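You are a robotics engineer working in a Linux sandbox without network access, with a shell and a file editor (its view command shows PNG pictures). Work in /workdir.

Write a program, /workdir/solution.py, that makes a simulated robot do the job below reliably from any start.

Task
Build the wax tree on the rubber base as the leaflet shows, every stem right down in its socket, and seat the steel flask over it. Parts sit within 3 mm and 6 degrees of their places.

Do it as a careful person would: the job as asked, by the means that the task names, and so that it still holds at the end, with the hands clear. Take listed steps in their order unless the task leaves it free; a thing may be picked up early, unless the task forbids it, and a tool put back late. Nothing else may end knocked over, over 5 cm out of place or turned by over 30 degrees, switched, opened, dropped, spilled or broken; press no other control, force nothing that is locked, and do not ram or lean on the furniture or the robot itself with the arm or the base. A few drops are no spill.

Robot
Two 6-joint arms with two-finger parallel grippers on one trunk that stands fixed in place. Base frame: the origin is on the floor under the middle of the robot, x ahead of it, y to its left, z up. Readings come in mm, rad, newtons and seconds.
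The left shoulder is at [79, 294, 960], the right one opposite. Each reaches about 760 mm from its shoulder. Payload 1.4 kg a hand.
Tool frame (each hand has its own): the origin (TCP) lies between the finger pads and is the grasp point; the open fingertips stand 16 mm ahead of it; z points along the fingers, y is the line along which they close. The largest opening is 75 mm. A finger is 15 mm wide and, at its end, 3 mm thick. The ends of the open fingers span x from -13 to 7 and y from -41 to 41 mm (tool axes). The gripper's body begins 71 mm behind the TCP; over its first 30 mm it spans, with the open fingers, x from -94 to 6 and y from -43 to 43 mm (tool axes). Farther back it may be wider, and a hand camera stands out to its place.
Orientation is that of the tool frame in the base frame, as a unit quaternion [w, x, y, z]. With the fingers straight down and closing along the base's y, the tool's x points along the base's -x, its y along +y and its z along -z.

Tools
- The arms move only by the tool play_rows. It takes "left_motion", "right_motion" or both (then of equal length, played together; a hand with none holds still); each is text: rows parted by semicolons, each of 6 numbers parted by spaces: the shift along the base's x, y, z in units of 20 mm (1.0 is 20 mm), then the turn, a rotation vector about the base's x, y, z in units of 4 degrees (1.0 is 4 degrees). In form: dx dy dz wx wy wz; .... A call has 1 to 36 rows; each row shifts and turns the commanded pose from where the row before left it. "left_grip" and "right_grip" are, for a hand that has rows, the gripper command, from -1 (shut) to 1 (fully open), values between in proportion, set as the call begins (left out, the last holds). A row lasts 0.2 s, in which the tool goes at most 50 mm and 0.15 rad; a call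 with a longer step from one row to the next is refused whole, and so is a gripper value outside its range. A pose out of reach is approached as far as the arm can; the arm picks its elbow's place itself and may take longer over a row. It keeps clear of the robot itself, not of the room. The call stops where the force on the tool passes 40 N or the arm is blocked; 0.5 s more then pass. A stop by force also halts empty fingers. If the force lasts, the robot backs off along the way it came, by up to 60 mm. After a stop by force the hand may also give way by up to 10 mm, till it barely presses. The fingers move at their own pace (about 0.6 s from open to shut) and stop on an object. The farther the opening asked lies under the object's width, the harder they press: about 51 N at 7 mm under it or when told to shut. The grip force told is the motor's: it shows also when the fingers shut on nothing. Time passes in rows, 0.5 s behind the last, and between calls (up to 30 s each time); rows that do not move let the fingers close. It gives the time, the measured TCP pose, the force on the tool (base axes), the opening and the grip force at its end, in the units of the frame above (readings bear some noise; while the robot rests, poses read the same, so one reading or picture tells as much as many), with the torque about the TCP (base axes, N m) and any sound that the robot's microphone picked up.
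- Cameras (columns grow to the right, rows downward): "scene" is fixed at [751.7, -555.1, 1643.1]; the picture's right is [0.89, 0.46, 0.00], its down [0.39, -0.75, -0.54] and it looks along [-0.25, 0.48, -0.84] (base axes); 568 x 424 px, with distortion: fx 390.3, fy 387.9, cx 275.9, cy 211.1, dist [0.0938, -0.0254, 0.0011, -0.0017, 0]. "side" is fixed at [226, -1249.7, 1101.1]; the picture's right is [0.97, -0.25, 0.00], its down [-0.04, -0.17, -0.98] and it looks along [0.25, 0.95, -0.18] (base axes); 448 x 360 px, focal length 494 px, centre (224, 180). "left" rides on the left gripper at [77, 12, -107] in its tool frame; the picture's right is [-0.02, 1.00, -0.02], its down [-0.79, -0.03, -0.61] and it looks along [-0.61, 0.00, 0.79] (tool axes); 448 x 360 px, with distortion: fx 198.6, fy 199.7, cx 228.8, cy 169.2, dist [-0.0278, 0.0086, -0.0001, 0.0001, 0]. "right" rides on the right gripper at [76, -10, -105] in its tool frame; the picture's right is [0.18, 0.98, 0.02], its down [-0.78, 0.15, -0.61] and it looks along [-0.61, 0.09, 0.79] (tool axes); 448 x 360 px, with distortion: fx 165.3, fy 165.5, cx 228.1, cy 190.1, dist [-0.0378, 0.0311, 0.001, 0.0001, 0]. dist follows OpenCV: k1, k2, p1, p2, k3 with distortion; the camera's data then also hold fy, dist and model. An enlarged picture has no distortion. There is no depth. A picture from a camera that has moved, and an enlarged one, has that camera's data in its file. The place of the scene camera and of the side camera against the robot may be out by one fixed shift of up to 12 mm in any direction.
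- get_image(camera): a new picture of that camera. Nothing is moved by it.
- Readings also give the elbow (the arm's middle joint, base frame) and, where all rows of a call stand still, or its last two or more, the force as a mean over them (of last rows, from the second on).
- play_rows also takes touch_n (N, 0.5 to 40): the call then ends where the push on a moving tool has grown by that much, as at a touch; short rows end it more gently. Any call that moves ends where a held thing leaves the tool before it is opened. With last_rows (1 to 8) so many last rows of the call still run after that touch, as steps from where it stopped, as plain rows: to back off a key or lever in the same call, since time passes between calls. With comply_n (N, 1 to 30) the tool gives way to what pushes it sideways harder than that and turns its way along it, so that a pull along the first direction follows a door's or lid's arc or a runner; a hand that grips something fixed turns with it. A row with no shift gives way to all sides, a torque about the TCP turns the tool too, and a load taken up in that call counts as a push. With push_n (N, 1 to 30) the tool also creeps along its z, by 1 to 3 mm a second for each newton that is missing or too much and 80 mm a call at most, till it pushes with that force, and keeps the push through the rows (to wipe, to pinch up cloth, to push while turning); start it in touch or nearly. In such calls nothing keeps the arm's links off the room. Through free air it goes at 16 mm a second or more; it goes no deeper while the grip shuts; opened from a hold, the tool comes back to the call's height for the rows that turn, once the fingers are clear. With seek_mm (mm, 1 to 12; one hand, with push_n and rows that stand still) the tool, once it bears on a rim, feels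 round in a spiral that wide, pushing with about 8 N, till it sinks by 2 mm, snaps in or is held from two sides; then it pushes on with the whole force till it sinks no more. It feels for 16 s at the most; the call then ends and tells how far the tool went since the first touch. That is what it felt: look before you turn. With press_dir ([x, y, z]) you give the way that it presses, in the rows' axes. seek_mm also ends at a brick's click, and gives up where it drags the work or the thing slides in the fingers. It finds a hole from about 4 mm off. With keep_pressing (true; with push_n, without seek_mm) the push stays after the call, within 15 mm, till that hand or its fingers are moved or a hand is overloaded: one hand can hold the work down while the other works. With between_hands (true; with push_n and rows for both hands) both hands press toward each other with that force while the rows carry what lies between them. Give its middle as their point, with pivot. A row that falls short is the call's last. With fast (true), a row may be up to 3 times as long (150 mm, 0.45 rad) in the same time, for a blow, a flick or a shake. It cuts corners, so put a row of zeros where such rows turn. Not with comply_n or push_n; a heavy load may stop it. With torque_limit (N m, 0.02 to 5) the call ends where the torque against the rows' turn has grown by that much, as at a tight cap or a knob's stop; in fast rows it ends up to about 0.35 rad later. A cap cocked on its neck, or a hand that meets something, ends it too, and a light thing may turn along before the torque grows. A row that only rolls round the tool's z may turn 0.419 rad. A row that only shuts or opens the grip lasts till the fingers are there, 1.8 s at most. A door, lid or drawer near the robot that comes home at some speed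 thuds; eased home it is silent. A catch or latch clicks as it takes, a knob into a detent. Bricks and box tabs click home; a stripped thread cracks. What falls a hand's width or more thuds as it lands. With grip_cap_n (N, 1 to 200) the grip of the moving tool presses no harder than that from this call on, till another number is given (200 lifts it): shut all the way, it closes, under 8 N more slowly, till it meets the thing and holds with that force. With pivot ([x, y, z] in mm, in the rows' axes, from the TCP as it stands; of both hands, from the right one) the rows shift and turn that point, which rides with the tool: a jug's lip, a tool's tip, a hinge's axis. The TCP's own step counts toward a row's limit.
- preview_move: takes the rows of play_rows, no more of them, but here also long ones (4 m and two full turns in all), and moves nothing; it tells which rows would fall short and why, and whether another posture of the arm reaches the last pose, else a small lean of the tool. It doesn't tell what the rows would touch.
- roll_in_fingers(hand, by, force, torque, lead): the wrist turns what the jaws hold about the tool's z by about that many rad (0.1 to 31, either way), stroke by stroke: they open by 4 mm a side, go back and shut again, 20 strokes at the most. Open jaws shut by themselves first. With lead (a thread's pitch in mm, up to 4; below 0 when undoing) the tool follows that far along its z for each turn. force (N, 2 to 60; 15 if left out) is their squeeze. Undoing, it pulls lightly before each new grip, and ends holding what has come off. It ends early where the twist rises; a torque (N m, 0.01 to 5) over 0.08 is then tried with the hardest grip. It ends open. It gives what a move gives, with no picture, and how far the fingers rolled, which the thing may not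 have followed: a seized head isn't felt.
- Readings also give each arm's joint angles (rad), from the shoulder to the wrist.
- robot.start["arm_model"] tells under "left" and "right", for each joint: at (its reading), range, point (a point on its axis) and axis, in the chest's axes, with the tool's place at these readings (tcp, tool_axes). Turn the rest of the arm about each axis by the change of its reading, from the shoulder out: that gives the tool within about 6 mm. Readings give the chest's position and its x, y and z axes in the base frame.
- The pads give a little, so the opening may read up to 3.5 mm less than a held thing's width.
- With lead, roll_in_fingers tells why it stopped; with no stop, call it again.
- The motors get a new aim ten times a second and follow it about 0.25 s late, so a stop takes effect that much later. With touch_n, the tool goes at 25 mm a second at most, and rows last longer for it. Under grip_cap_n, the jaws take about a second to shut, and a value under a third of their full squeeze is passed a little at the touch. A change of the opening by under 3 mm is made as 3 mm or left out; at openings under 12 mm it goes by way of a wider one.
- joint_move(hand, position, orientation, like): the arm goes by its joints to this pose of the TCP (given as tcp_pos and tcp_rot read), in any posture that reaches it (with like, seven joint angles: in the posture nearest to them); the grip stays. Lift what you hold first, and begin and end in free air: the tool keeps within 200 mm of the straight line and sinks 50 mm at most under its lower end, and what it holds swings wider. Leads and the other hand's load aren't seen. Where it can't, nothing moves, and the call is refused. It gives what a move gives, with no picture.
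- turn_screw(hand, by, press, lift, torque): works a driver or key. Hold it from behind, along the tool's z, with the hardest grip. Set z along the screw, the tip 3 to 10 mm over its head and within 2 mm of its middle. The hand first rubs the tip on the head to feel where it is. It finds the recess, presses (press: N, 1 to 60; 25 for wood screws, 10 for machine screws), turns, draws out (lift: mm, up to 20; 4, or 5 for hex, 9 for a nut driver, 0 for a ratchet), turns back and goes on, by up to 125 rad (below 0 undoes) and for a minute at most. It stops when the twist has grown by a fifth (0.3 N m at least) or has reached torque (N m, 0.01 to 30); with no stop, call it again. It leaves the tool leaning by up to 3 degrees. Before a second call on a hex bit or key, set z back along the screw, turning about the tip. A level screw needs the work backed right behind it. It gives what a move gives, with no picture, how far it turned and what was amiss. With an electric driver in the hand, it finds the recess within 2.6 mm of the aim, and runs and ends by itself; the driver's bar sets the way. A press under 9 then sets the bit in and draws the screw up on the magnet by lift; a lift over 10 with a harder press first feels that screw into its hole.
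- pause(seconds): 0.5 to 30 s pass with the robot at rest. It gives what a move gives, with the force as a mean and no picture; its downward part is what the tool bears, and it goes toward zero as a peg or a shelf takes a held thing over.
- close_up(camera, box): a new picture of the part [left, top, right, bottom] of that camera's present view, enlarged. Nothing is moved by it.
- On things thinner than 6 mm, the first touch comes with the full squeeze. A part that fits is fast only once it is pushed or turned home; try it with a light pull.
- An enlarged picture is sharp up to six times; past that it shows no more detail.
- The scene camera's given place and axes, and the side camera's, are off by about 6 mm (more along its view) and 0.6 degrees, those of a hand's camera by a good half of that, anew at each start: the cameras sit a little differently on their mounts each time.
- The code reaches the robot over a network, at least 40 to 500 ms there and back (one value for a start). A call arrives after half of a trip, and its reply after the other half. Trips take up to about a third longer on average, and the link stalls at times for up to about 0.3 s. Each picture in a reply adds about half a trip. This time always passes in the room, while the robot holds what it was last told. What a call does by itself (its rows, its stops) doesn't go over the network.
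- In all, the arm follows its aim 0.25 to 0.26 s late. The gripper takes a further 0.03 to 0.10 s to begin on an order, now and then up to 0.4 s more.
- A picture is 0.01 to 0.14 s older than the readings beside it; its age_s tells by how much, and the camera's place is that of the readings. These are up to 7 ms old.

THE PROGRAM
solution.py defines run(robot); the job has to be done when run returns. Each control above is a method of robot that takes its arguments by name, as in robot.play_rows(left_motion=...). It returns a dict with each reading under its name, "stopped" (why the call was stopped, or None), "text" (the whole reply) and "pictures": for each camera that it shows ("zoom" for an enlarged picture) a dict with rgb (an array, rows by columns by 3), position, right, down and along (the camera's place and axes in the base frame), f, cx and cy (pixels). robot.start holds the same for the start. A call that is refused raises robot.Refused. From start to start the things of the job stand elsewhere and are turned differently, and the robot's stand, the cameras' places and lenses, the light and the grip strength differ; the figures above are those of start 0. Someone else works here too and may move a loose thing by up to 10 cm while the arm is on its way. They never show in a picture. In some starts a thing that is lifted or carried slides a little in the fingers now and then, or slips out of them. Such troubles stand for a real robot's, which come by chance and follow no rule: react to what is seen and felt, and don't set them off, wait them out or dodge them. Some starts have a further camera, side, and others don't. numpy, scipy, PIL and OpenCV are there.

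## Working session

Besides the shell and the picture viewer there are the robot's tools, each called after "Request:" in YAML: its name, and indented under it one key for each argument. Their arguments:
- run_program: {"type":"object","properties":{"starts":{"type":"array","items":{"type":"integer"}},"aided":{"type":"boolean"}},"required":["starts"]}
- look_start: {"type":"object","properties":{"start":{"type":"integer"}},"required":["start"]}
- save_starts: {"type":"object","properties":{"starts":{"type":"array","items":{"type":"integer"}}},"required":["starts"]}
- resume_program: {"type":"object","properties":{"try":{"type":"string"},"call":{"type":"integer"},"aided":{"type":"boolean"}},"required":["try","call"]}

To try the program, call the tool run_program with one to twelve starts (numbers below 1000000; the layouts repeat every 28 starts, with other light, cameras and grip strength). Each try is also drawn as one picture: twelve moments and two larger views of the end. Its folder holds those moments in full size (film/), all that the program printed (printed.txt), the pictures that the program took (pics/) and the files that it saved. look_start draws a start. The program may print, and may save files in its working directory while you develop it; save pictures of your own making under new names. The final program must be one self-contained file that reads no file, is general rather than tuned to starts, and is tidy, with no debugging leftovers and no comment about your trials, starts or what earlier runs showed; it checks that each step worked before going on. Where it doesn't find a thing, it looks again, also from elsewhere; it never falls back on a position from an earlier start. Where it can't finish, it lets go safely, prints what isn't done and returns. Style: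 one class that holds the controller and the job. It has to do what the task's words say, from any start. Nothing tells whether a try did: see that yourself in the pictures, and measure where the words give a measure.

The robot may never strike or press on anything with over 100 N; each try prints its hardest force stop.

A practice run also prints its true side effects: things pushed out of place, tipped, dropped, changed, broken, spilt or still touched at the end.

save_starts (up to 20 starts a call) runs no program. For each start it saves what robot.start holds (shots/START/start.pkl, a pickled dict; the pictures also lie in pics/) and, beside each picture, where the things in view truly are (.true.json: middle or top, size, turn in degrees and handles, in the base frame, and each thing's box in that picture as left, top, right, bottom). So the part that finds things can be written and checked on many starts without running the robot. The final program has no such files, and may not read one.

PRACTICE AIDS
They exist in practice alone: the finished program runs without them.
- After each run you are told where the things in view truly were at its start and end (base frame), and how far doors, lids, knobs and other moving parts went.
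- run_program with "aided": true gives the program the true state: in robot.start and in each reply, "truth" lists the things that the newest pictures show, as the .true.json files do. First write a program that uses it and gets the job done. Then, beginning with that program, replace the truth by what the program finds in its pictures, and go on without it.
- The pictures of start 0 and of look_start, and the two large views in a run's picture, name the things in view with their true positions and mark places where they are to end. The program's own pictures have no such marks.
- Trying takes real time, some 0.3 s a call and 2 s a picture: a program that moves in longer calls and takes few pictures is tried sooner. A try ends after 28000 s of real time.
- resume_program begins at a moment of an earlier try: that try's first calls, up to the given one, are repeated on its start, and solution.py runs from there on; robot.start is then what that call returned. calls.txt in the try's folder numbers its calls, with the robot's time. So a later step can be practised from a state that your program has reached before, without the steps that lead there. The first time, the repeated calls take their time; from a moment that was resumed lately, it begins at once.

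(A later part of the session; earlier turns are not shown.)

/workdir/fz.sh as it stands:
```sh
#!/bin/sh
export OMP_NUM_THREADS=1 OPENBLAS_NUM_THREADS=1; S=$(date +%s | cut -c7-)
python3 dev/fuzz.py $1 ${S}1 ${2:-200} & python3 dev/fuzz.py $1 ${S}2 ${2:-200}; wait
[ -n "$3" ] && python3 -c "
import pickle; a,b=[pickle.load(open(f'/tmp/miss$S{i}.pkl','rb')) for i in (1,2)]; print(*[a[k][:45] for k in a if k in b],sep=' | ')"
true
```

```bash
cd /workdir && cat src/e_belief.py src/f_look.py
```

```text
# ---------------------------------------------------------------- the robot at work

class WaxTreeBuilder:
    """Builds the wax tree. One Kalman filter holds where the cameras, the hands and all parts are."""

    def __init__(self, robot):
        self.robot, self.frames, self.doubt = robot, [], np.zeros((0, 0))
        self.random = np.random.default_rng(0)
        self.bench = self.add_frame(Record(), None, shift(BENCH_HEIGHT * Z), spread((0, 0, 30), (0.05, 0.05, 0)))
        self.arms = [self.add_arm(name) for name in ("left", "right")]
        self.arms[0].other, self.arms[1].other = self.arms[::-1]
        self.fixed_cameras = [self.add_camera(name, None, camera_pose(picture), spread(10, 0.6))
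                              for name, picture in sorted(robot.start["pictures"].items()) if name in ("scene", "side")]
        self.things = [self.add_frame(Record(kind=kind, found=False, sure=False, checked=False, handled=False, seat=None, seated=False, refits=0),
                                      self.bench, pose(), spread(0, 0)) for kind in PARTS]
        self.base = self.things[0]
        self.mistakes = []  # what looked like a part from one side only
        self.snags = []  # where the hands' cameras were when a step failed
        self.woodwork = []  # the holders, which may hide the base's edge also when they are empty
        self.bare = np.zeros(BENCH_GRID.shape[:2], int)  # how many pictures showed the bench there
        self.clutter = self.unseen = np.full(self.bare.shape, LEVELS[-1])  # how tall an unknown thing there might be
        self.doubted, self.surveyed, self.troubled, self.failures = [], False, False, 0
        self.take_readings(robot.start)

    # ------------------------------------------------------------ what is where

    def add_frame(self, frame, parent, T, doubt):
        frame.parent, frame.T, frame.motion = parent, T, np.eye(6)
        frame.slot = slice(len(self.doubt), len(self.doubt) + len(doubt))
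        self.doubt = block_diag(self.doubt, doubt)
        self.frames.append(frame)
        return frame

    def add_camera(self, name, parent, T, doubt):
        return self.add_frame(Record(name=name, lens=lens_of(self.robot.start["pictures"][name])), parent, T, doubt)

    def add_arm(self, name):
        """An arm's joints differ from their readings by a slowly changing offset and by their play."""
        arm = describe_arm(name, self.robot.start)
        arm.sent = tool_pose(self.robot.start, name)
        arm.read = arm.goal = arm.home = joints(arm, arm.sent)
        arm.errors, arm.trim, arm.lead, arm.friction = np.zeros((2, 6)), np.zeros(6), np.zeros(6), np.zeros(6)
        arm.load, arm.grip, arm.way_out, arm.tries = None, None, None, 0
        self.add_frame(arm, None, arm.sent, np.diag(np.r_[JOINT_OFFSET, JOINT_PLAY] ** 2))
        arm.camera = self.add_camera(name, arm, arm.mount, spread(3, 0.4))
        arm.lookouts = lookouts(arm, self.random)
        return arm

    def take_readings(self, reply):
        for arm in self.arms:
            read = joints(arm, tool_pose(reply, arm.name))
            moved = np.abs(read - arm.read)
            kept = np.r_[np.ones(6), np.full(6, np.exp(-moved.max() / 0.02))]
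            arm.errors *= kept.reshape(2, 6)
            self.fade(arm, kept, np.diag(np.r_[JOINT_DRIFT ** 2 * moved.max(), JOINT_PLAY ** 2 * (1 - kept[6:] ** 2)]))
            arm.read, arm.width, arm.force = read, reply[f"{arm.name}_gripper_width"], np.array(reply[f"{arm.name}_ft_force"])
            self.refresh(arm)

    def refresh(self, arm):
        arm.q, arm.limits = arm.read + arm.errors.sum(0), arm.ends + arm.errors[0]
        arm.limits[0, 2] = max(arm.limits[0, 2], arm.ends[0, 2])
        arm.T, arm.motion = tool_at(arm, arm.q), np.tile(tool_motion(arm, arm.q), 2)

    def world(self, frame):
        return frame.T if frame.parent is None else self.world(frame.parent) @ frame.T

    def sensitivity(self, frame):
        """How a frame is nudged by each entry of the filter's state."""
        J = np.zeros((6, len(self.doubt)))
        J[:, frame.slot] = frame.motion
        return J if frame.parent is None else J + adjoint(inverse(frame.T)) @ self.sensitivity(frame.parent)

    def relation(self, frame, to):
        T = inverse(self.world(to)) @ self.world(frame)
        return T, self.sensitivity(frame) - adjoint(inverse(T)) @ self.sensitivity(to)

    def loosen(self, frame, doubt):
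        self.doubt[frame.slot, frame.slot] += doubt

    def attach(self, thing, parent):
        """From now on a thing moves with another frame."""
        thing.T, J = self.relation(thing, parent)
        thing.parent = parent
        self.doubt[thing.slot] = J @ self.doubt
        self.doubt[:, thing.slot] = self.doubt @ J.T

    def relabel(self, thing, T):
        """Turns the frame of a thing that has nothing attached to it."""
        thing.T = thing.T @ T
        self.doubt[thing.slot] = adjoint(inverse(T)) @ self.doubt[thing.slot]
        self.doubt[:, thing.slot] = self.doubt[:, thing.slot] @ adjoint(inverse(T)).T

    def fade(self, frame, kept, doubt):
        """Keeps only a share of what is known of a frame's small errors, and makes up for that with fresh doubt."""
        self.doubt[frame.slot] *= kept[:, None]
        self.doubt[:, frame.slot] *= kept
        self.loosen(frame, doubt)

    def unsettle(self, thing, amount=1.0):
        """Allows for a thing, and all that carries it, having been moved by a touch."""
        if thing.parent is self.bench:
            loose = thing.rest.wobble >= 1
            self.loosen(thing, amount ** 2 * spread((0.8, 0.8, 0.1 * loose), (0.6 * loose, 0.6 * loose, 40 / thing.kind.shape.radius), thing.T))
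        elif thing.parent in self.arms:
            lever = adjoint(inverse(thing.T) @ shift(8 * Z))
            self.loosen(thing, amount ** 2 * lever @ spread((0.4, 0.15, 0.4), (0.6, 1.5, 0.6)) @ lever.T)
        elif thing.seated and thing.kind.play is not None:
            kept, place = np.exp(-amount ** 2 / 4), min(thing.seat.T @ thing.kind.twins, key=lambda T: gap(T, thing.T)[1])
            thing.T = nudge(place, kept * difference(place, thing.T))
            self.fade(thing, np.full(6, kept), (1 - kept ** 2) * thing.kind.play)
        else:
            lever = adjoint(shift(thing.kind.tip + 4 * Z))
            self.loosen(thing, amount ** 2 * lever @ spread((0.2, 0.2, 0.5), (1.5, 2.5, 1.2) if thing.kind in TIERS else 0.5) @ lever.T)
        if thing.parent in self.things:
            self.unsettle(thing.parent, amount)

    def assume(self, thing, parent, T, doubt):
        """Forgets where a thing was and starts from a guess."""
        thing.parent, thing.T = parent, T
        self.doubt[thing.slot] = self.doubt[:, thing.slot] = 0
        self.loosen(thing, doubt)

    def learn(self, J, noise, info, pull):
        """Takes a measured pose, in information form, into the filter. J is its sensitivity."""
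        cross = self.doubt @ J.T
        gain = cross @ np.linalg.inv(np.eye(6) + info @ (J @ cross + noise))
        change = gain @ pull
        self.doubt -= gain @ info @ cross.T
        self.doubt = (self.doubt + self.doubt.T) / 2
        for frame in self.frames:
            if hasattr(frame, "errors"):
                frame.errors += change[frame.slot].reshape(2, 6)
                self.refresh(frame)
            else:
                frame.T = nudge(frame.T, change[frame.slot])

    def belief(self):
        return self.doubt.copy(), [frame.T for frame in self.frames], [arm.errors.copy() for arm in self.arms], [thing.sure for thing in self.things]

    def return_to(self, belief):
        self.doubt = belief[0].copy()
        for frames, key, values in zip((self.frames, self.arms, self.things), ("T", "errors", "sure"), belief[1:]):
            for frame, value in zip(frames, values):
                setattr(frame, key, copy.copy(value))
        for arm in self.arms:
            self.refresh(arm)

    def lose(self, thing):
        if thing.found and not thing.sure:
            self.mistakes.append(Record(kind=thing.kind, witness=thing.witness, place=self.middle(thing)))
        thing.found = thing.sure = thing.checked = thing.seated = False
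        thing.seat = None
        for arm in self.arms:
            arm.load = None if arm.load is thing else arm.load

    def surface(self, thing):
        return apply(self.world(thing), thing.kind.studs)

    def middle(self, thing):
        return apply(self.world(thing), thing.kind.shape.middle)

    def carried_by(self, frame):
        """The parts that sit on a frame, and those that sit on them."""
        return [part for thing in self.known() if thing.parent is frame for part in [thing] + self.carried_by(thing)]

    def is_in_rack(self, thing):
        return thing.parent is self.bench and thing.rest.holder == RACK_HEIGHT

    def known(self, *but):
        return [thing for thing in self.things if thing.found and thing not in but]

    # ------------------------------------------------------------ looking

    def photograph(self, camera, box, scale=1):
        reply = self.robot.close_up(camera=camera.name, box=[round(edge) for edge in box])
        return view_of(reply["pictures"]["zoom"], camera, scale)

    def zoom_on(self, camera, points, margin):
        """An enlarged picture of some points with a margin (mm) round them, or None if the camera misses them."""
        lens, seen = camera.lens, apply(inverse(self.world(camera)), points)
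        seen = seen[in_view(lens, seen)]
        if len(seen) <= len(points) / 4:
            return None
        uv = pixels(lens, seen)
        size = np.ptp(uv, axis=0) + 2 * margin * lens.f / seen[:, 2].mean()
        half = np.clip((size / lens.size).max(), 1 / 6, 1) * lens.size / 2
        centre = np.clip((uv.min(0) + uv.max(0)) / 2, half, lens.size - half)
        return self.photograph(camera, np.r_[centre - half, centre + half])

    def holders(self):
        return [prop(holder(thing.rest.holder), self.bench.T @ shift(thing.T[:3, 3] * [1, 1, 0]), "wood", thing)
                for thing in self.known() if thing.parent is self.bench and thing.rest.holder]

    def scenery(self, camera=None):
        """The parts and their holders; for a camera, also the arms. Only its own fingers are just where they are believed."""
        items = [prop(thing.kind.shape, self.world(thing), thing.kind.colour, thing) for thing in self.known()] + self.holders()
        for arm in self.arms if camera else ():
            items += self.arm_scenery(arm, arm.q, 0 if camera is arm.camera else 2.5)
        return items

    def scenery_round(self, focus):
        """What may hide a point on the bench or on the tree; small parts that are farther off count as balls."""
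        items = [item for item in self.scenery() if not item.owner or item.owner.parent not in self.arms]
        return [item if item.radius > 30 or np.linalg.norm(item.middle - focus) < 70 else prop(BALL, pose(0.8 * item.radius * np.eye(3), item.middle))
                for item in items]

    def arm_scenery(self, arm, q, margin):
        body = bulk(arm, q, 0, 0)
        return ([prop(fingers(arm.width, margin), body.T[0], "black", arm), prop(PALM_SHAPE, body.T[0], "black")]
                + [prop(BALL, pose(radius * np.eye(3), centre), "black") for centre, radius in zip(body.balls[0], body.radii)])

    def looks(self, thing):
        """As much of a part as shows where it is now."""
        return thing.rest.seen if thing.parent is self.bench else thing.kind

    def in_the_way(self, camera, frame, kind):
        items = [item for item in self.scenery(camera) + self.woodwork * (frame is self.base) if item.owner is not frame]
        return occluders(items, self.world(camera), apply(self.world(frame), kind.shape.middle), kind.shape.radius + 5, kind.colour)

    def shown(self, camera, thing):
        """The share of a part that is in a camera's view, with nothing known in front of it."""
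        points = apply(self.relation(thing, camera)[0], thing.kind.studs)
        hidden = [first_hits(triangles, points) > 1 for triangles, _ in self.in_the_way(camera, thing, thing.kind)]
        return np.mean(in_view(camera.lens, points, 0.01) & ~np.any(hidden, axis=0))

    def measure(self, view, frame, kind, slack=0.12, least=0.6):
        """Fits a shape where it is expected in a picture and learns from that. Tells whether it was there.

        A small shape's size tells little of its distance, and a ring seen from the front little
        of its tilt; that is left to a second camera.
        """
        guess, J = self.relation(frame, view.camera)
        depth = np.outer(*2 * [np.r_[guess[:3, 3] @ guess[:3, :3], 0, 0, 0] / kind.shape.radius])
        noise = spread(slack, 30 * slack / kind.shape.radius) + 0.2 ** 2 * depth
        doubt = J @ self.doubt @ J.T + noise
        noise += depth * (0.1 if kind.colour in ("black", "steel") else 2)
        if kind.stem > -np.inf and abs(unit(guess[:3, 3]) @ guess[:3, 1]) > 0.88:
            noise += spread(0, (8, 0, 8))
        others, before = self.in_the_way(view.camera, frame, kind), self.belief()
        fit = search_pose(view, kind, [guess], doubt, others)
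        if fit and fit.quality < 0.75:
            self.learn(J, noise, fit.info, (np.linalg.inv(doubt) + fit.info) @ fit.twist)
            moved = self.in_the_way(view.camera, frame, kind)  # what hides the shape may be off along with it
            self.return_to(before)
            fits = [fit_pose(view, kind, guess, doubt, *start) for start in ((moved, fit.twist), (others, 0 * fit.twist), (others, 0 * fit.twist, 20))]
            fit = max(filter(None, fits + [fit]), key=lambda fit: fit.quality)
        self.last_fit, self.last_doubt = fit, doubt  # DEV
        frame.proof = fit.proof if fit else 0
        if not fit or fit.quality < least or fit.support < 20 or fit.twist @ np.linalg.solve(doubt, fit.twist) > (50 if getattr(frame, "sure", True) else 18):
            return False
        self.learn(J, noise, fit.info, (np.linalg.inv(doubt) + fit.info) @ fit.twist)
        return True

    def is_new_side(self, camera, thing):
        """Whether a camera sees a part from another side than the one that it was found from."""
        return unit(self.world(camera)[:3, 3] - self.middle(thing)) @ unit(thing.witness - self.middle(thing)) < np.cos(15 * DEG)

    def track(self, view, thing):
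        """Measures a part, allowing that it was moved if it fits badly where it was."""
        doubt = self.doubt.copy()
        for amount, least in ((0, 0.75), (4, 0.75), (0, 0.6), (2, 0.6)):
            self.unsettle(thing, amount)
            if self.measure(view, thing, self.looks(thing), least=least):
                thing.sure |= self.is_new_side(view.camera, thing)
                return True
            self.doubt = doubt.copy()
        return False

    def picture_of(self, camera, things):
        doubts = [J[:3] @ self.doubt @ J[:3].T for _, J in (self.relation(thing, camera) for thing in things)]
        return self.zoom_on(camera, np.vstack([self.surface(thing) for thing in things]), 5 + 1.5 * np.sqrt(max(map(np.trace, doubts))))

    def look(self, camera, things):
        """Takes one picture of some things and tells for each whether it was seen where expected."""
        view = self.picture_of(camera, things)
        return np.array([bool(view) and self.track(view, thing) for thing in things])

    def best_pose(self, thing, poses, marks):
        """Which of some poses of a part explains best how both hands' cameras show some parts. Those like the first are preferred."""
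        points, scores = np.vstack([self.surface(mark) for mark in marks]), np.array([gap(T, poses[0])[1] for T in poses]) * (0.1 - 0.15 * len(marks))
        views = [self.zoom_on(arm.camera, points, 20) for arm in self.arms]
        for view, mark, (k, thing.T) in itertools.product(filter(None, views), marks, enumerate(poses)):
            fit = search_pose(view, self.looks(mark), [self.relation(mark, view.camera)[0]], spread(5, 4), self.in_the_way(view.camera, mark, mark.kind))
            scores[k] += fit.score if fit else 0
        thing.T = poses[0]
        log("  turn", scores[0].round(2), scores.argmax(), scores.max().round(2), np.median(scores).round(2))  # DEV
        return poses[scores.argmax() if scores.max() > scores[0] + 0.1 else 0]

    def check_turn(self, thing):
        """Tries all turns of a part on the bench; the base is judged by the tree that it carries."""
        spot, tree = shift(thing.T[:3, 3]), self.carried_by(thing)[-5:]
        poses = [spot @ turn(yaw * Z) @ inverse(spot) @ thing.T for yaw in (np.arange(0, 360, 10) * DEG if tree else thing.rest.yaws)]
        if thing.kind in TIERS and thing.rest in thing.kind.falls:
            poses += [thing.T @ turn(angle * DEG * Y) for angle in range(15, 360, 15)]
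        best = self.best_pose(thing, poses, tree or [thing])
        if best is not poses[0]:
            self.assume(thing, self.bench, best, thing.rest.doubt)

    def find_in_hand(self, arm):
        """Tries where a part may have slid to in the fingers. Tells whether it is seen there."""
        thing, pads = arm.load, shift(10 * Z)
        axes = [Y, X, Z, unit(X + Z), unit(X - Z)] if arm.grip.rough else [Y]
        poses = [thing.T] + [pads @ turn(angle * DEG * axis) @ inverse(pads) @ thing.T for axis in axes for angle in (-12, 12, -24, 24, -36, 36)]
        if thing.kind in TIERS:
            pivot = pads if arm.grip.rough else shift(thing.T[:3, 3])
            poses += [pivot @ turn(angle * DEG * thing.T[:3, 1]) @ inverse(pivot) @ thing.T for angle in range(15, 360, 15)]
        best = self.best_pose(thing, poses, [thing])
        self.assume(thing, arm, best, spread((5, 1, 5), (3, 8, 3), best))
        return any([self.look(watcher.camera, [thing])[0] for watcher in (arm, arm.other)])

    def read_hole(self, camera):
        """Finds how the base is turned from the dark corners of its square hole. Tells whether they showed."""
        view = self.zoom_on(camera, self.surface(self.base), 8)
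        if not view or not self.track(view, self.base):
            return False
        radius, angle = np.meshgrid((5.4, 5.8, 6.2, 6.6), np.arange(0, 360, 5) * DEG)
        ring = np.dstack([radius * np.cos(angle), radius * np.sin(angle), 0 * angle + BASE_HEIGHT])
        shade = cv2.remap(view.image.mean(2), pixels(view, apply(self.relation(self.base, camera)[0], ring)).astype(np.float32), None, cv2.INTER_CUBIC)
        wave = np.mean((shade - shade.mean()) * np.exp(4j * angle)) / (shade.std() + 1e-6)
        log("  hole", abs(wave), np.angle(wave) / 4 / DEG)  # DEV
        if abs(wave) < 0.3:
            return False
        self.relabel(self.base, turn(np.angle(wave) / 4 * Z))
        self.loosen(self.base, spread(0, (0, 0, 2)))
        return self.track(view, self.base)

    def look_at_fingers(self, camera, arm):
        shape = fingers(arm.width)
        view = self.zoom_on(camera, apply(arm.T, shape.points[shape.points[:, 2] > -30]), 15)
        return bool(view) and self.measure(view, arm, Record(shape=shape, colour="black", stem=-np.inf), 0.5)

    # ------------------------------------------------------------ searching the bench

    def missing(self, kind):
        return [thing for thing in self.things if thing.kind is kind and not thing.found]

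    def rests(self, kind):
        """The ways in which a missing part may lie. The sprue stands in its holder till it is handled."""
        fallen = kind is not BASE and any(thing.handled for thing in self.missing(kind))
        return kind.rests + kind.falls if fallen else kind.rests[kind is SPRUE:]

    def on_bench(self, view, uv, height):
        """Where the rays through some pixels come to a height over the bench."""
        eye = self.world(view.camera)
        ways = rays(view, uv) @ eye[:3, :3].T
        return eye[:3, 3] + ways * (self.bench.T[2, 3] + height - eye[2, 3]) / np.minimum(ways[:, 2:], -1e-3)

    def within_reach(self, points):
        distance = np.min([np.linalg.norm((points - arm.foot)[..., :2], axis=-1) for arm in self.arms], axis=0)
        return (distance < 820) & (points[..., 0] > 150) & (np.abs(points[..., 1]) < 620)

    def spot_by_outline(self, view, kind):
        """Pixels where a picture looks most like a big round part that stands on the bench, or lies where it was bare."""
        back, found, spots = inverse(self.world(view.camera)), [], []
        places = BENCH_GRID[::14, ::14][self.within_reach(BENCH_GRID[::14, ::14])]
        lying = [shift(place) @ turn(yaw * Z) @ rest.T for rest in self.rests(kind) if abs(rest.T[2, 2]) < 0.5 for yaw in rest.yaws for place in places]
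        for T in [*map(shift, places), *[T for T in lying if np.mean(self.bare[cells(apply(T, kind.studs))] > 0) > 0.7]]:
            guess = back @ self.bench.T @ T
            if in_view(view, apply(guess, kind.shape.middle)):
                match, twist = slide_outline(view, kind, guess, spread((30, 30, 5), 0))
                found.append((match, pixels(view, apply(nudge(guess, twist), kind.shape.middle))))
        for match, uv in sorted(found, key=lambda item: -item[0]):
            if match > 0.12 and all(np.linalg.norm(uv - other) > 25 for other in spots):
                spots.append(uv)
        return spots[:3]

    def spot_by_colour(self, view, kind):
        """Pixels where a picture has a patch of a part's colour and size that nothing known explains."""
        back, spots = inverse(self.world(view.camera)), []
        mask = cv2.morphologyEx((tint(view, kind.colour) > 0).astype(np.uint8), cv2.MORPH_CLOSE, np.ones((3, 3)))
        for thing in self.known():
            seen = apply(back, self.surface(thing))
            if thing.kind.colour in (kind.colour, "purple") and seen[:, 2].min() > 30:
                hull = cv2.convexHull(np.rint(pixels(view, seen)).astype(np.int32))
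                cv2.polylines(cv2.fillConvexPoly(mask, hull, 0), [hull], True, 0, 3)
        for *corner, width, height, area in cv2.connectedComponentsWithStats(mask)[2][1:]:
            uv = np.add(corner, [width / 2, height / 2])
            place = self.on_bench(view, uv, kind.shape.radius)[0]
            scale = apply(back, place)[2] / view.f
            if self.within_reach(place) and 0.65 < np.hypot(width, height) * scale / kind.shape.radius < 4 and area * scale ** 2 > 25:
                spots.append(uv)
        return spots

    def identify(self, view, kind, places):
        """Checks in a close picture whether a missing part is there, and takes it into the filter if so.

        places tells where its middle would be for each of its ways to rest.
        """
        eye, fits = self.world(view.camera), []
        others = occluders(self.scenery(view.camera), eye, places[0], kind.shape.radius + 15, kind.colour)
        for rest, place in zip(self.rests(kind), places):
            poses = [turn(yaw * Z) @ rest.T for yaw in rest.yaws]
            poses = [inverse(eye) @ shift(place - apply(T, rest.seen.shape.middle)) @ T for T in poses]
            doubt = rest.doubt * np.outer(*2 * [[0, 0, 0, 1, 1, 1]]) + spread(np.sqrt(self.doubt[2, 2] * (kind.shape.radius / 90) ** 2 + 40), 1)
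            fits.append((search_pose(view, rest.seen, poses, doubt, others), rest))
        fit, rest = max(fits, key=lambda pair: pair[0].quality + 0.07 * pair[0].proof - 0.004 * pair[1].wobble if pair[0] else 0)
        self.last_fit = fit  # DEV
        if not fit or fit.quality < 0.72:
            return False
        thing, T = self.missing(kind)[0], inverse(self.bench.T) @ eye @ fit.T @ inverse(rest.T)
        if rest in kind.rests:
            T = shift(T[:3, 3] * [1, 1, 0]) @ turn(np.arctan2(T[1, 0], T[0, 0]) * Z)
        self.assume(thing, self.bench, T @ rest.T, rest.doubt)
        taken = [self.middle(other) for other in self.known()]
        taken += [mistake.place for mistake in self.mistakes if mistake.kind is kind and np.linalg.norm(mistake.witness - eye[:3, 3]) < 40]
        thing.rest, thing.witness, thing.found = rest, eye[:3, 3], True
        thing.found = self.measure(view, thing, rest.seen) and all(np.linalg.norm(place - self.middle(thing)) > 15 for place in taken)
        return thing.found

    def cross_check(self, camera):
        """Looks at the parts that have shown from one side only. One that does not show from here too, or is counted twice, was a mistake."""
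        plain = self.in_plain_view(camera)
        for thing in [thing for thing in self.known() if thing.parent is self.bench]:
            real = thing.sure or thing not in plain or not self.is_new_side(camera, thing) or self.look(camera, [thing])[0]
            if not real or any(other.kind is thing.kind and gap(self.world(other), self.world(thing))[0] < 12 for other in self.known(thing)):
                log("MISTAKE", thing.kind.name, self.middle(thing).round(), real)  # DEV
                self.lose(thing)

    def chart(self, view):
        """Notes where a picture shows the bare bench or rack: nothing stands there, nor between there and the camera."""
        T = self.relation(self.bench, view.camera)[0]
        seen = apply(T, BENCH_GRID + LEVELS[:, None, None, None] * Z)
        shows = in_view(view, seen) & (np.sum(seen ** 2, axis=-1) < 2.8 * view.f * (seen @ T[:3, 2]) ** 2 / inverse(T)[2, 3])
        column, row = np.moveaxis(np.clip(pixels(view, seen), 0, view.size - 1).astype(int), -1, 0)
        distances = {thing: np.linalg.norm((BENCH_GRID - thing.T[:3, 3])[..., :2], axis=-1)
                     for thing in self.known() if thing.parent is self.bench and thing.sure and thing.rest in thing.kind.rests}
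        for level, radius in enumerate((90, 30)):
            near = [distance < radius for thing, distance in distances.items() if thing.rest.holder == LEVELS[level]]
            near = shows[level] & np.any(near if level else near + [self.bare > 0], axis=0)
            if near.sum() > 8 * radius:
                top = plain_area(view, row[level, near], column[level, near], 0 if level else 9)
                self.bare += shows[0] & (top[row[0], column[0]] > level)
                free = (shows & (cv2.morphologyEx(top, cv2.MORPH_CLOSE, np.ones((19, 19)))[row, column] > 0))[level:]
                self.unseen = np.minimum(self.unseen, np.where(free.any(0), LEVELS[level + free.argmax(0)], LEVELS[-1]))
        for thing, distance in distances.items():
            under = distance < (28 if thing.rest.holder else min(thing.kind.shape.radius, 54) + 10)
            self.unseen[under], self.bare[under] = thing.rest.holder, 0 if thing.rest.holder else 2
        self.clutter = self.unseen * ~beyond_front_edge(self.bare > 1) if np.sum(self.bare > 1) > 3000 else self.unseen

    def scan(self, camera):
        """Searches all that a camera sees for the parts that are missing, and charts the bench."""
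        size, tried = camera.lens.size, []

        def follow_up(view, kind, spots):
            for uv in spots:
                places = [self.on_bench(view, uv, apply(rest.T, rest.seen.shape.middle)[2])[0] for rest in self.rests(kind)]
                if self.missing(kind) and all(kind is not other or np.linalg.norm(places[0] - there) > 8 for other, there in tried):
                    tried.append((kind, places[0]))
                    close = self.zoom_on(camera, places, kind.shape.radius + 12)
                    if close:
                        self.identify(close, kind, places)

        if self.get_bearings(camera, 5):
            self.cross_check(camera)
        whole = self.photograph(camera, np.r_[0, 0, size], 2)
        for kind in (BASE, FLASK):
            if self.missing(kind):
                follow_up(whole, kind, self.spot_by_outline(whole, kind))
        for corner in sorted(itertools.product((0, 0.3, 0.6), repeat=2), key=lambda corner: -corner.count(0.3)):
            kinds = [kind for kind in (*TIERS, HUB, SPRUE) if self.missing(kind)]
            probes = size * (corner + np.array(list(itertools.product((0.05, 0.2, 0.35), repeat=2))))
            if kinds and self.within_reach(self.on_bench(whole, 2 * probes, 0)).any():
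                tile = self.photograph(camera, np.r_[size * corner, size * corner + 0.4 * size])
                for kind in kinds:
                    follow_up(tile, kind, self.spot_by_colour(tile, kind))
        self.chart(whole)

    def in_plain_view(self, camera):
        """The parts on the bench that a camera should see well, those first that look largest."""
        sizes = {thing: thing.kind.shape.radius * camera.lens.f / np.linalg.norm(self.relation(thing, camera)[0][:3, 3]) for thing in self.known()}
        return [thing for thing in sorted(sizes, key=sizes.get, reverse=True)
                if thing.parent is self.bench and sizes[thing] > 5.5 and self.shown(camera, thing) > 0.75]

    def get_bearings(self, camera, count):
        """Ties a camera to the bench by a few parts, and tells whether that worked.

        A part may be taken for its neighbour, so each is tried as the first till most of the others agree.
        """
        things = self.in_plain_view(camera)
        things.sort(key={thing: sum(other.kind is thing.kind for other in things[:k]) for k, thing in enumerate(things)}.get)
        sights = [(view, thing) for thing in things[:count] if (view := self.picture_of(camera, [thing]))]
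        before = best = self.belief()
        most = len(sights) > 1
        for first in range(len(sights)):
            if most < 0.7 * len(sights):
                self.return_to(before)
                agreed = sum(self.track(*sight) for sight in sights[first:] + sights[:first])
                most, best = (agreed, self.belief()) if agreed > most else (most, best)
        self.return_to(best)
        log("  bearings", camera.name, most, len(sights))  # DEV
        return most > 1
```

```bash
cd /workdir && cat src/c_vision.py; cat dev/debug.py | head -120; cat dev/x6.py
```

```text
# ---------------------------------------------------------------- finding a shape's pose in a picture

GLARE = 0.25  # pixels by which a bright background eats into an outline


def lens_of(picture):
    return Record(f=picture["f"], centre=np.array([picture["cx"], picture["cy"]]) - 0.5,
                  size=np.array(picture["rgb"].shape[1::-1]))


def view_of(picture, camera, scale=1):
    view = lens_of(picture)
    view.f, view.centre, view.size = scale * view.f, scale * (view.centre + 0.5) - 0.5, scale * view.size
    view.image = cv2.GaussianBlur(cv2.resize(picture["rgb"], tuple(view.size)).astype(np.float32), (0, 0), 0.7)
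    view.camera, view.tints, view.fields = camera, {}, {}
    view.rgb = cv2.resize(picture["rgb"], tuple(view.size))  # DEV
    return view


def tint(view, colour):
    """How much each pixel looks like a wax colour: above 0 where it does."""
    if colour not in view.tints:
        r, g, b = np.moveaxis(np.log(view.image + 12), 2, 0)
        view.tints[colour] = {"red": lambda: r - g - np.maximum(0.26 + 0.8 * (b - g), np.clip(0.23 + 0.7 * (g - b), 0.3, 0.52)),
                              "green": lambda: np.minimum(g - r - 0.3, 2 * (g - b)),
                              "blue": lambda: np.minimum(np.minimum(b - g - 0.12, b - r - 0.35), 2 * (g - r)),
                              "purple": lambda: np.minimum(b - g - 0.15, 2 * (r - g))}[colour]()
    return view.tints[colour]


def pixels(view, points):
    """Where points, given in the camera's frame, show in the picture."""
    return view.f * points[..., :2] / np.maximum(points[..., 2:], 1.0) + view.centre


def in_view(view, points, border=0.0):
    uv = pixels(view, points) / view.size
    return (points[..., 2] > 30) & ((uv > border) & (uv < 1 - border)).all(-1)


def shows_colour(view, colour, points):
    column, row = np.clip(np.rint(pixels(view, points)), 0, view.size - 1).astype(int).T
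    return tint(view, colour)[row, column] > -0.05


def rays(view, uv):
    xy = (np.atleast_2d(uv) - view.centre) / view.f
    return np.c_[xy, np.ones(len(xy))]


def first_hits(triangles, directions):
    """For each ray from the origin, one over how far along it the first triangle is met; 0 for none."""
    planes = np.cross(np.roll(triangles, -1, 1), np.roll(triangles, -2, 1))
    volume = np.sum(planes[:, 0] * triangles[:, 0], axis=1)
    facing = volume < -1e-6
    a, b, c = np.moveaxis(planes[facing] / volume[facing, None, None], 1, 0).astype(np.float32) @ directions.T.astype(np.float32)
    return np.where((a >= 0) & (b >= 0) & (c >= 0), a + b + c, 0).max(0, initial=0)


def nearness(triangles, directions):
    """For each ray of a camera the inverse depth of the first triangle that it meets, 0 for none."""
    ahead = triangles[..., 2].min(1) > 1
    flat = triangles[..., :2] / np.maximum(triangles[..., 2:], 1)
    beside = ((flat.min(1) > directions[:, :2].max(0)) | (flat.max(1) < directions[:, :2].min(0))).any(1)
    return first_hits(triangles[~(ahead & beside)], directions)


def visible_share(points, eyes, scenery):
    """For each of many eyes, the share of some points that the scenery does not hide."""
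    triangles = np.vstack([apply(item.T, item.shape.points)[item.shape.faces] for item in scenery])
    return np.mean([first_hits(triangles - point, eyes - point) < 1 for point in points], axis=0)


def nearest_few(points, focus):
    return points[np.argsort(np.linalg.norm(points - focus, axis=1))[np.arange(9) ** 2]]


def occluders(scenery, eye, middle, radius, colour=None):
    """Triangles, in the frame of a camera at eye, of what shows near a ball; and whether they have this colour."""
    back = inverse(eye)
    centres = apply(back, [middle] + [item.middle for item in scenery])
    cones = np.arcsin(np.minimum(np.array([radius] + [item.radius for item in scenery]) / np.linalg.norm(centres, axis=1), 1))
    near = np.arccos(np.clip(unit(centres) @ unit(centres[0]), -1, 1)) < cones + cones[0]
    return [(apply(back @ item.T, item.shape.points)[item.shape.faces], item.colour == colour)
            for item in itertools.compress(scenery, near[1:])]


def prop(shape, T, colour="", owner=None):
    """An item of scenery: something that may hide a thing."""
    return Record(shape=shape, T=T, colour=colour, owner=owner, middle=apply(T, shape.middle),
                  radius=shape.radius * np.linalg.norm(T[:3, 0]))


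def contour(view, shape, T, others=(), creases=True, step=3.0):
    """Points along the visible edges of a shape at pose T in the camera's frame.

    others lists (triangles, has the same colour) of what else is in view. Points of the outline,
    where the colour ends, are told from those on inner edges; their normals point outwards.
    A face that is seen at a glancing angle mirrors the room, so its colour can't be counted on.
    """
    points = apply(T, shape.points)
    facing = -np.sum((shape.normals @ T[:3, :3].T) * unit(points[shape.faces[:, 0]]), axis=1)
    left, right = facing[shape.edges[:, 2:]].T > 0
    mirrors = (facing > 0) & (facing < 0.4)
    glancing = mirrors[shape.edges[:, 2:]].any(1) & shape.sharp
    chosen = ((left != right) | (left & shape.sharp & (creases | glancing))) & (points[shape.edges[:, :2], 2].min(1) > 20)
    ends = np.where(left[chosen, None], shape.edges[chosen, :2], shape.edges[chosen, 1::-1])
    along = np.diff(pixels(view, points[ends]), axis=1)[:, 0]
    length = np.linalg.norm(along, axis=1)
    total = np.cumsum(length)
    marks = np.arange(step / 2, length.sum() - 1e-6, max(min(step, length.sum() / 120), 1.2, length.sum() / 900))
    index = np.searchsorted(total, marks)
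    share = ((total[index] - marks) / length[index])[:, None]
    ends, glancing = ends[index], glancing[chosen][index]
    local = share * shape.points[ends[:, 0]] + (1 - share) * shape.points[ends[:, 1]]
    normal = unit(along[index][:, ::-1] * [-1, 1])
    seen = apply(T, local)
    uv = pixels(view, seen)
    keep = ((uv > 3) & (uv < view.size - 4)).all(1)
    outline = np.zeros(len(uv), bool)
    if keep.any():
        probes = rays(view, np.vstack([uv[keep] + k * normal[keep] for k in (0.3, 2.5, -2.5)]))
        limit = 1 / (seen[keep, 2] - 0.6)
        own = nearness(points[shape.faces], probes[:2 * keep.sum()]).reshape(2, -1)
        visible, free = own[0] < limit, own[1] == 0
        for triangles, alike in others:
            near = nearness(triangles, probes).reshape(3, -1)
            visible &= near.max(0) < limit
            free &= (near[1] == 0) | (not alike)
        outline[keep] = free
        glancing[keep] |= free & (nearness(points[shape.faces[mirrors & (facing < 0.3)]], probes[2 * keep.sum():]) > 0)
        keep[keep] = visible & (free | creases | glancing[keep])
    return Record(local=local[keep], uv=uv[keep], normal=normal[keep], outline=outline[keep], glancing=glancing[keep],
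                  ends=ends[keep], share=share[keep],  # DEV
                  )


def image_motion(view, T, local):
    """How the pixels of a shape's points move with a nudge of its pose: (points, 2, 6)."""
    seen = apply(T, local)
    lens = np.zeros((len(seen), 2, 3))
    lens[:, 0, 0] = lens[:, 1, 1] = 1
    lens[:, :, 2] = -seen[:, :2] / seen[:, 2:]
    sliding = (lens * (view.f / seen[:, 2, None, None])) @ T[:3, :3]
    return np.concatenate([sliding, np.cross(local[:, None], sliding)], axis=2)


def find_edges(view, colour, edge, reach):
    """For each contour point: how far along its normal the picture has that edge, and whether it has one."""
    steps = np.arange(-reach - 3, reach + 3.1, 0.5)
    grid = (edge.uv[:, None] + steps[:, None] * edge.normal[:, None]).astype(np.float32)

    def sample(image):
        return cv2.remap(image, grid, None, cv2.INTER_CUBIC, borderMode=cv2.BORDER_REPLICATE)

    colours = sample(view.image)
    change = (colours[:, 7:-3] - colours[:, 3:-7]) / (colours[:, 5:-5].mean(2, keepdims=True) + 25)
    strength = np.linalg.norm(change, axis=2)
    worth = np.minimum(strength / 0.25, 1) * (strength > 0.05)
    if colour == "black":
        worth[edge.outline] *= (change[edge.outline].sum(2) > 0.2) * np.minimum(colours[edge.outline, 10:].mean(2) / 140, 1) ** 2
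    elif colour != "steel":
        wax = sample(tint(view, colour))
        inside, outside = wax[:, :-10], wax[:, 10:]
        ends_here = (inside - outside > 0.06) & (outside < 0.05) & (inside + 0.6 * np.maximum(inside - outside - 0.1, 0) > -0.3)
        may_end = (outside < 0.05) & (np.maximum.accumulate(inside, axis=1) > outside + 0.03)
        worth[edge.outline] *= np.where(edge.glancing[:, None], may_end, ends_here * np.minimum(inside - outside, 0.4))[edge.outline]
    before, here, after = strength[:, :-2], strength[:, 1:-1], strength[:, 2:]
    steps = steps[6:-6]
    worth = worth[:, 1:-1] * ((here >= before) & (here > after)) * np.exp(-0.5 * (steps / reach) ** 2)
    pick = np.arange(len(worth)), worth.argmax(1)
    curve = np.minimum(before[pick] - 2 * here[pick] + after[pick], -1e-6)
    return steps[pick[1]] + np.clip(0.25 * (before[pick] - after[pick]) / curve, -0.3, 0.3), worth[pick] > 0


def fit_pose(view, kind, guess, doubt, others=(), twist=np.zeros(6), first_reach=9):
    """Pulls a shape's edges onto those of the picture, starting from a guess with covariance doubt.

    The fit's proof is 1 if a ring's stem shows where it should, and -1 if only the rest of the ring does.
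    """
    state = np.r_[twist, 0.0]  # the last entry is how much the lens fattens the outline
    prior = np.zeros((7, 7))
    prior[:6, :6], prior[6, 6] = doubt, 0.25 ** 2
    for reach in [reach for reach in (20, 14, 9, 5, 3, 2, 1.5) if reach <= first_reach]:
        T = nudge(guess, state[:6])
        edge = contour(view, kind.shape, T, [(triangles * T[2, 3] / guess[2, 3], alike) for triangles, alike in others], reach <= 3 or kind.colour == "steel")
        if len(edge.uv) < 15:
            return None
        offset, found = find_edges(view, kind.colour, edge, reach)
        target = edge.uv + (offset + GLARE * edge.outline)[:, None] * edge.normal
        for width in (1.0, 0.6, 0.35, 0.3):
            T = nudge(guess, state[:6])
            slope = np.c_[np.einsum("ni,nij->nj", edge.normal, image_motion(view, T, edge.local)), edge.outline]
            miss = np.sum((target - pixels(view, apply(T, edge.local))) * edge.normal, 1) - state[6] * edge.outline
            weight = found / (1 + (miss / (width * reach)) ** 2) ** 2 / max(1.0, reach / 3) ** 2
            weight *= np.where(edge.outline, 1.0, 0.5)
            info = slope.T @ (weight[:, None] * slope)
            state = prior @ np.linalg.solve(np.eye(7) + info @ prior, slope.T @ (weight * miss) + info @ state)
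    good = found & (np.abs(miss) < 1.0)
    judged = edge.outline if edge.outline.sum() >= 15 and kind.colour != "steel" else np.ones_like(good)
    tip = judged & (edge.local[:, 2] < kind.stem)  # the stem alone tells how a ring is turned
    stem = found[tip] | shows_colour(view, kind.colour, apply(T, edge.local[tip] * Z)) if tip.any() else found[tip]
    body, stem_share = np.sum(good & judged & ~tip) / max(np.sum(judged & ~tip), 1), (stem.sum() + 3) / (len(stem) + 3)
    quality = min(good[judged].mean(), 0.3 + stem_share)
    proof = int(stem.sum() >= 6 and stem_share > 0.55) - int(len(stem) >= 12 and stem.mean() < 0.2 and body > 0.72)
    return Record(guess=guess, twist=state[:6], T=nudge(guess, state[:6]), support=good.sum(), quality=quality, proof=proof,
                  score=quality + good.mean() + 0.15 * proof,
                  stem=stem,  # DEV
                  edge=edge, target=target, good=good, weight=weight, miss=miss, slope=slope, bias=state[6],  # DEV
                  info=info[:6, :6] - np.outer(info[6, :6], info[6, :6]) / (info[6, 6] + 1 / prior[6, 6]))


def plain_area(view, rows, columns, hue_weight):
    """Mask of the area without edges in which most of some pixels lie."""
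    smooth = cv2.GaussianBlur(view.image, (0, 0), 2)
    shade = np.dstack([np.log(smooth + 15), cv2.GaussianBlur(np.log(smooth + 80) @ np.float32([-hue_weight, hue_weight, 0]), (0, 0), 2.5)])
    slopes = np.hypot(cv2.Sobel(shade, cv2.CV_32F, 1, 0), cv2.Sobel(shade, cv2.CV_32F, 0, 1)) / 8
    ridges = slopes[..., 3] * (slopes[..., 3] > 0.7 * cv2.dilate(slopes[..., 3], np.ones((7, 7))))
    slope = np.maximum(np.linalg.norm(slopes[..., :3], axis=2), ridges)
    areas = cv2.connectedComponents(cv2.erode((slope < 0.014).astype(np.uint8), np.ones((7, 7))), connectivity=4)[1]
    chosen = 1 + np.bincount(areas[rows, columns], minlength=2)[1:].argmax()
    return cv2.dilate((areas == chosen).astype(np.uint8), np.ones((13, 13)))


def edge_field(view, colour):
    """The direction of the picture's outlines at half size; for steel, as the doubled angle."""
    if colour not in view.fields:
        plain = colour in ("black", "steel")
        image = np.log(view.image.mean(2) + 20) * -4 if plain else np.clip(4 * tint(view, colour), -0.6, 0.6)
        image = cv2.GaussianBlur(cv2.resize(image, None, fx=0.5, fy=0.5, interpolation=cv2.INTER_AREA), (0, 0), 0.7)
        field = -(cv2.Sobel(image, cv2.CV_32F, 1, 0) + 1j * cv2.Sobel(image, cv2.CV_32F, 0, 1))
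        if colour == "steel":
            field = field ** 2 / (np.abs(field) + 1e-6)
        field /= np.abs(field) + 0.7
        view.fields[colour] = cv2.GaussianBlur(np.dstack([field.real, field.imag]).astype(np.float32), (0, 0), 1.0)
    return view.fields[colour]


def slide_outline(view, kind, guess, doubt, others=()):
    """Slides a shape's outline over the picture; gives the best match and the nudge that explains it."""
    edge = contour(view, kind.shape, guess, others, kind.colour == "steel", step=5.0)
    if len(edge.uv) < 10:
        return -1.0, np.zeros(6)
    motion = image_motion(view, guess, edge.local).mean(0)
    wander = motion @ doubt @ motion.T + 4 * np.eye(2)
    reach = int(min(2 * np.sqrt(wander.diagonal().max()), 130)) + 1
    direction = edge.normal @ [1, 1j]
    direction = direction ** 2 if kind.colour == "steel" else direction * edge.outline / max(edge.outline.mean(), 0.1)
    cell = (edge.uv / 2).astype(int)
    low, high = cell.min(0), cell.max(0) + 1
    template = np.zeros((*(high - low)[::-1], 2), np.float32)
    np.add.at(template, tuple((cell - low).T[::-1]), np.c_[direction.real, direction.imag] / len(cell))
    field = np.pad(edge_field(view, kind.colour), ((reach, reach + 1), (reach, reach + 1), (0, 0)))
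    match = cv2.matchTemplate(field[low[1]:high[1] + 2 * reach, low[0]:high[0] + 2 * reach], template, cv2.TM_CCORR)
    moves = 2.0 * np.dstack(np.meshgrid(*[np.arange(-reach, reach + 1)] * 2)).reshape(-1, 2)
    match = match.ravel() - 0.008 * np.sum(moves @ np.linalg.inv(wander) * moves, axis=1)
    return match.max(), doubt @ motion.T @ np.linalg.solve(wander, moves[match.argmax()])


def search_pose(view, kind, guesses, doubt, others=(), tries=3):
    """The best fit of a shape among several guesses at its pose, or None."""
    slid = sorted(((*slide_outline(view, kind, T, doubt, others), T) for T in guesses), key=lambda s: -s[0])
    fits = [fit_pose(view, kind, T, doubt, others, twist) for match, twist, T in slid[:tries] if match > 0.05]
    return max(filter(None, fits), key=lambda fit: fit.score, default=None)



# ================= DEV harness
import pickle, time, traceback, os
np.set_printoptions(precision=2, suppress=True, linewidth=220)
SAVE = False
MAXFAIL = 16
import io, zlib, base64
def shared():
    S = {}
    for k in set(PARTS):
        S[k.name] = k
        for i, r in enumerate(k.rests+k.falls): S[k.name, i] = r
    return S
def seat_table(things):
    return [sprue_seat(things[0]), flask_seat(things[0])]+[hub_seat(things[2], i) for i in range(3)]+[x for h in things[3:6] for k in TIERS for x in ring_seats(h, k)]
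def dump_state(b):
    ids = {id(v): k for k, v in shared().items()}; ids.update({id(a.lookouts): 'none' for a in b.arms}); ids[id(Record)] = 'Record'; f = io.BytesIO()
    class P(pickle.Pickler):
        def persistent_id(_, o): return ids.get(id(o))
    P(f).dump(({k: v for k, v in vars(b).items() if k not in ('robot', 'film', 'meas', 'arr', 'cases', 'last_fit', 'pending')}, seat_table(b.things))); return zlib.compress(f.getvalue())
def load_state(b, data):
    S = shared() | {'none': None, 'Record': Record}; L = [a.lookouts for a in b.arms]
    class U(pickle.Unpickler):
        def persistent_load(_, k): return S[k]
    V, old = U(io.BytesIO(zlib.decompress(data))).load(); fresh = b.frames; vars(b).update(V); new = dict(zip(old, seat_table(b.things)))
    for f, g in zip(b.frames, fresh):
        for k, v in vars(g).items(): vars(f).setdefault(k, v)
    for t in b.things:
        if not hasattr(t, 'witness'): t.witness, t.sure = np.zeros(3), t.found
    b.surveyed = V.get('surveyed', True)
    for a, l in zip(b.arms, L): a.lookouts = l; vars(a).setdefault('free_trim', a.trim)
    for t in b.things:
        for k in ('seat', 'bound_for'):
            if getattr(t, k, None) in new: setattr(t, k, new[getattr(t, k)])
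LOG = open('log.txt', 'w')
def log(*a): print(*a, file=LOG, flush=True)
def draw(view, fits, k=1):
    im = cv2.resize((255*(view.rgb[..., ::-1]/255)**.75).astype(np.uint8), None, fx=k, fy=k, interpolation=cv2.INTER_CUBIC)
    for f in fits:
        if f is None: continue
        for p, g, o in zip(pixels(view, apply(f.T, f.edge.local)), f.good, f.edge.outline):
            cv2.circle(im, tuple(np.round((p+.5)*k-.5).astype(int).tolist()), 0 if g else 1, ((0, 255, 255) if o else (255, 255, 0)) if g else (255, 0, 255), -1)
    return im
class Tap:
    def __init__(s, robot): s.r = robot; s.start = globals().get('START', robot.start); s.Refused = robot.Refused; s.n = 0; s.tape = []; s.wait = 0
    def __getattr__(s, name):
        def call(**k):
            s.n += 1; t = time.time()
            try: r = getattr(s.r, name)(**k)
            except s.Refused as e:
                s.tape.append((name, k, str(e))); log(f'[{s.n}] refused', name, e); raise
            finally: s.wait += time.time()-t
            s.tape.append((name, k, {a: ({c: {x: y for x, y in p.items() if x != 'rgb'} for c, p in b.items()} if a == 'pictures' else b) for a, b in r.items() if a != 'text'}))
            if r.get('stopped') or 'out of reach' in r['text'] or 'sound' in r['text'] or 'heard' in r['text']: log(f'[{s.n}] !!', [l for l in r['text'].split('\n') if not l.startswith(('left_', 'right_', 'chest', 'clock'))])
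            return r
        return call
class Dbg(WaxTreeBuilder):
    def __init__(s, robot):
        s.film = {}; s.meas = []; s.arr = []; s.cases = []; super().__init__(robot)
    def checkpoint(s):
        os.makedirs('ck', exist_ok=True); open(f'ck/{s.robot.n}.pkl', 'wb').write(dump_state(s)); log(f'  ck [{s.robot.n}]')
        if s.failures > MAXFAIL: raise KeyError('gave up')
    def note_fit(s, arm, thing, seat):
        m = s.misfit(thing, seat).all; log(f'  fit [{s.robot.n}]', m[:3].round(1), (m[3:]/DEG).round(1), 'F', np.round(s.reply[arm.name+'_ft_force']), 'lag', difference(tool_at(arm, arm.goal), arm.T)[:3].round(1))
    def note_arrival(s, arm, start): s.pending = (arm, start)
    def observe(s, arm, *things, **k):
        r = super().observe(arm, *things, **k)
        if getattr(s, 'pending', None):
            a, st = s.pending; s.pending = None; s.arr.append(dict(n=s.robot.n, arm=a.name, start=st, goal=a.goal, trim=a.trim, lead=a.lead, read=a.read, q=a.q, err=a.errors.copy(), J=a.motion[:, :6]))
        return r
    def keep(s, view, tag):
        view.fits = getattr(view, 'fits', [])+[s.last_fit]; view.tags = getattr(view, 'tags', [])+[tag]
        s.film[view.n] = (view.camera.name+' '+' '.join(view.tags), cv2.imencode('.jpg', draw(view, view.fits), [1, 88])[1].tobytes())
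    def photograph(s, *a, **k):
        v = super().photograph(*a, **k); v.n = s.robot.n; return v
    def track(s, view, thing):
        s.quiet = True; s.tries = 0
        if SAVE:
            g, J = s.relation(thing, view.camera); m = s.middle(thing); eye = s.world(view.camera)
            s.cases.append((view.n, view.camera.name, thing.kind.name, g, J@s.doubt@J.T, eye, m, [(i.shape.points, i.shape.faces, i.T, i.colour, i.middle, i.radius) for i in s.scenery(view.camera) if i.owner is not thing and occluders([i], eye, m, thing.kind.shape.radius+5)]))
        ok = super().track(view, thing); s.quiet = False; s.report(view, thing, thing.kind, ok); return ok
    def measure(s, view, frame, kind, *a, **k):
        ok = super().measure(view, frame, kind, *a, **k)
        if getattr(s, 'quiet', 0): s.tries += 1
        else: s.tries = 1; s.report(view, frame, kind, ok)
        return ok
    def report(s, view, frame, kind, ok):
        f = s.last_fit; name = getattr(kind, 'name', 'fingers')[:6]
        if ok: s.meas.append((view.n, view.camera.name, name, f.T, f.info, {a.name: a.read for a in s.arms}, frame.parent is s.bench, s.world(frame), getattr(frame, 'name', '')))
        t = f'{name} '+(f'q{f.quality:.2f} n{f.support} s{f.stem.sum()}/{len(f.stem)} m{f.twist@np.linalg.solve(s.last_doubt, f.twist):.0f}' if f else '-')+('*'*(s.tries-1) if ok else ' NO')
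        log(f'      [{view.n}] {view.camera.name} {t}', np.r_[f.twist[:3], f.twist[3:]/DEG].round(1) if f else ''); s.keep(view, t)
    def identify(s, view, kind, places):
        ok = super().identify(view, kind, places); f = s.last_fit
        log(f'    [{view.n}] identify', view.camera.name, kind.name, places[0].round(), f and round(f.quality, 2), ok)
        if not hasattr(view, 'fits'): s.keep(view, f'?{kind.name[:6]} {f and round(f.quality, 2)}')
        return ok
def run(robot):
    tap = Tap(robot); t0 = time.time(); b = Dbg(tap)
    try: main(b)
    except Exception: log(traceback.format_exc()); print(traceback.format_exc().strip().split('\n')[-1])
    finally:
        if 'truth' in robot.start:
            for c in ('left', 'right', 'scene'): tap.get_image(camera=c)
        print('seated', sum(t.seated for t in b.things[1:]), f'calls {tap.n} time {time.time()-t0:.0f} wait {tap.wait:.0f}')
        pickle.dump(b.film, open('film.pkl', 'wb')); pickle.dump(b.cases, open('cases.pkl', 'wb')); pickle.dump(b.arr, open('arr.pkl', 'wb')); pickle.dump(b.meas, open('meas.pkl', 'wb')); pickle.dump((tap.start, tap.tape), open('tape.pkl', 'wb'))
def main(b):
    try: b.build()
    finally: b.finish()
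```

```bash
cd /workdir && ./fz.sh 042 300 2>&1 | tail -20
```

```text
11 episodes
8 episodes
```

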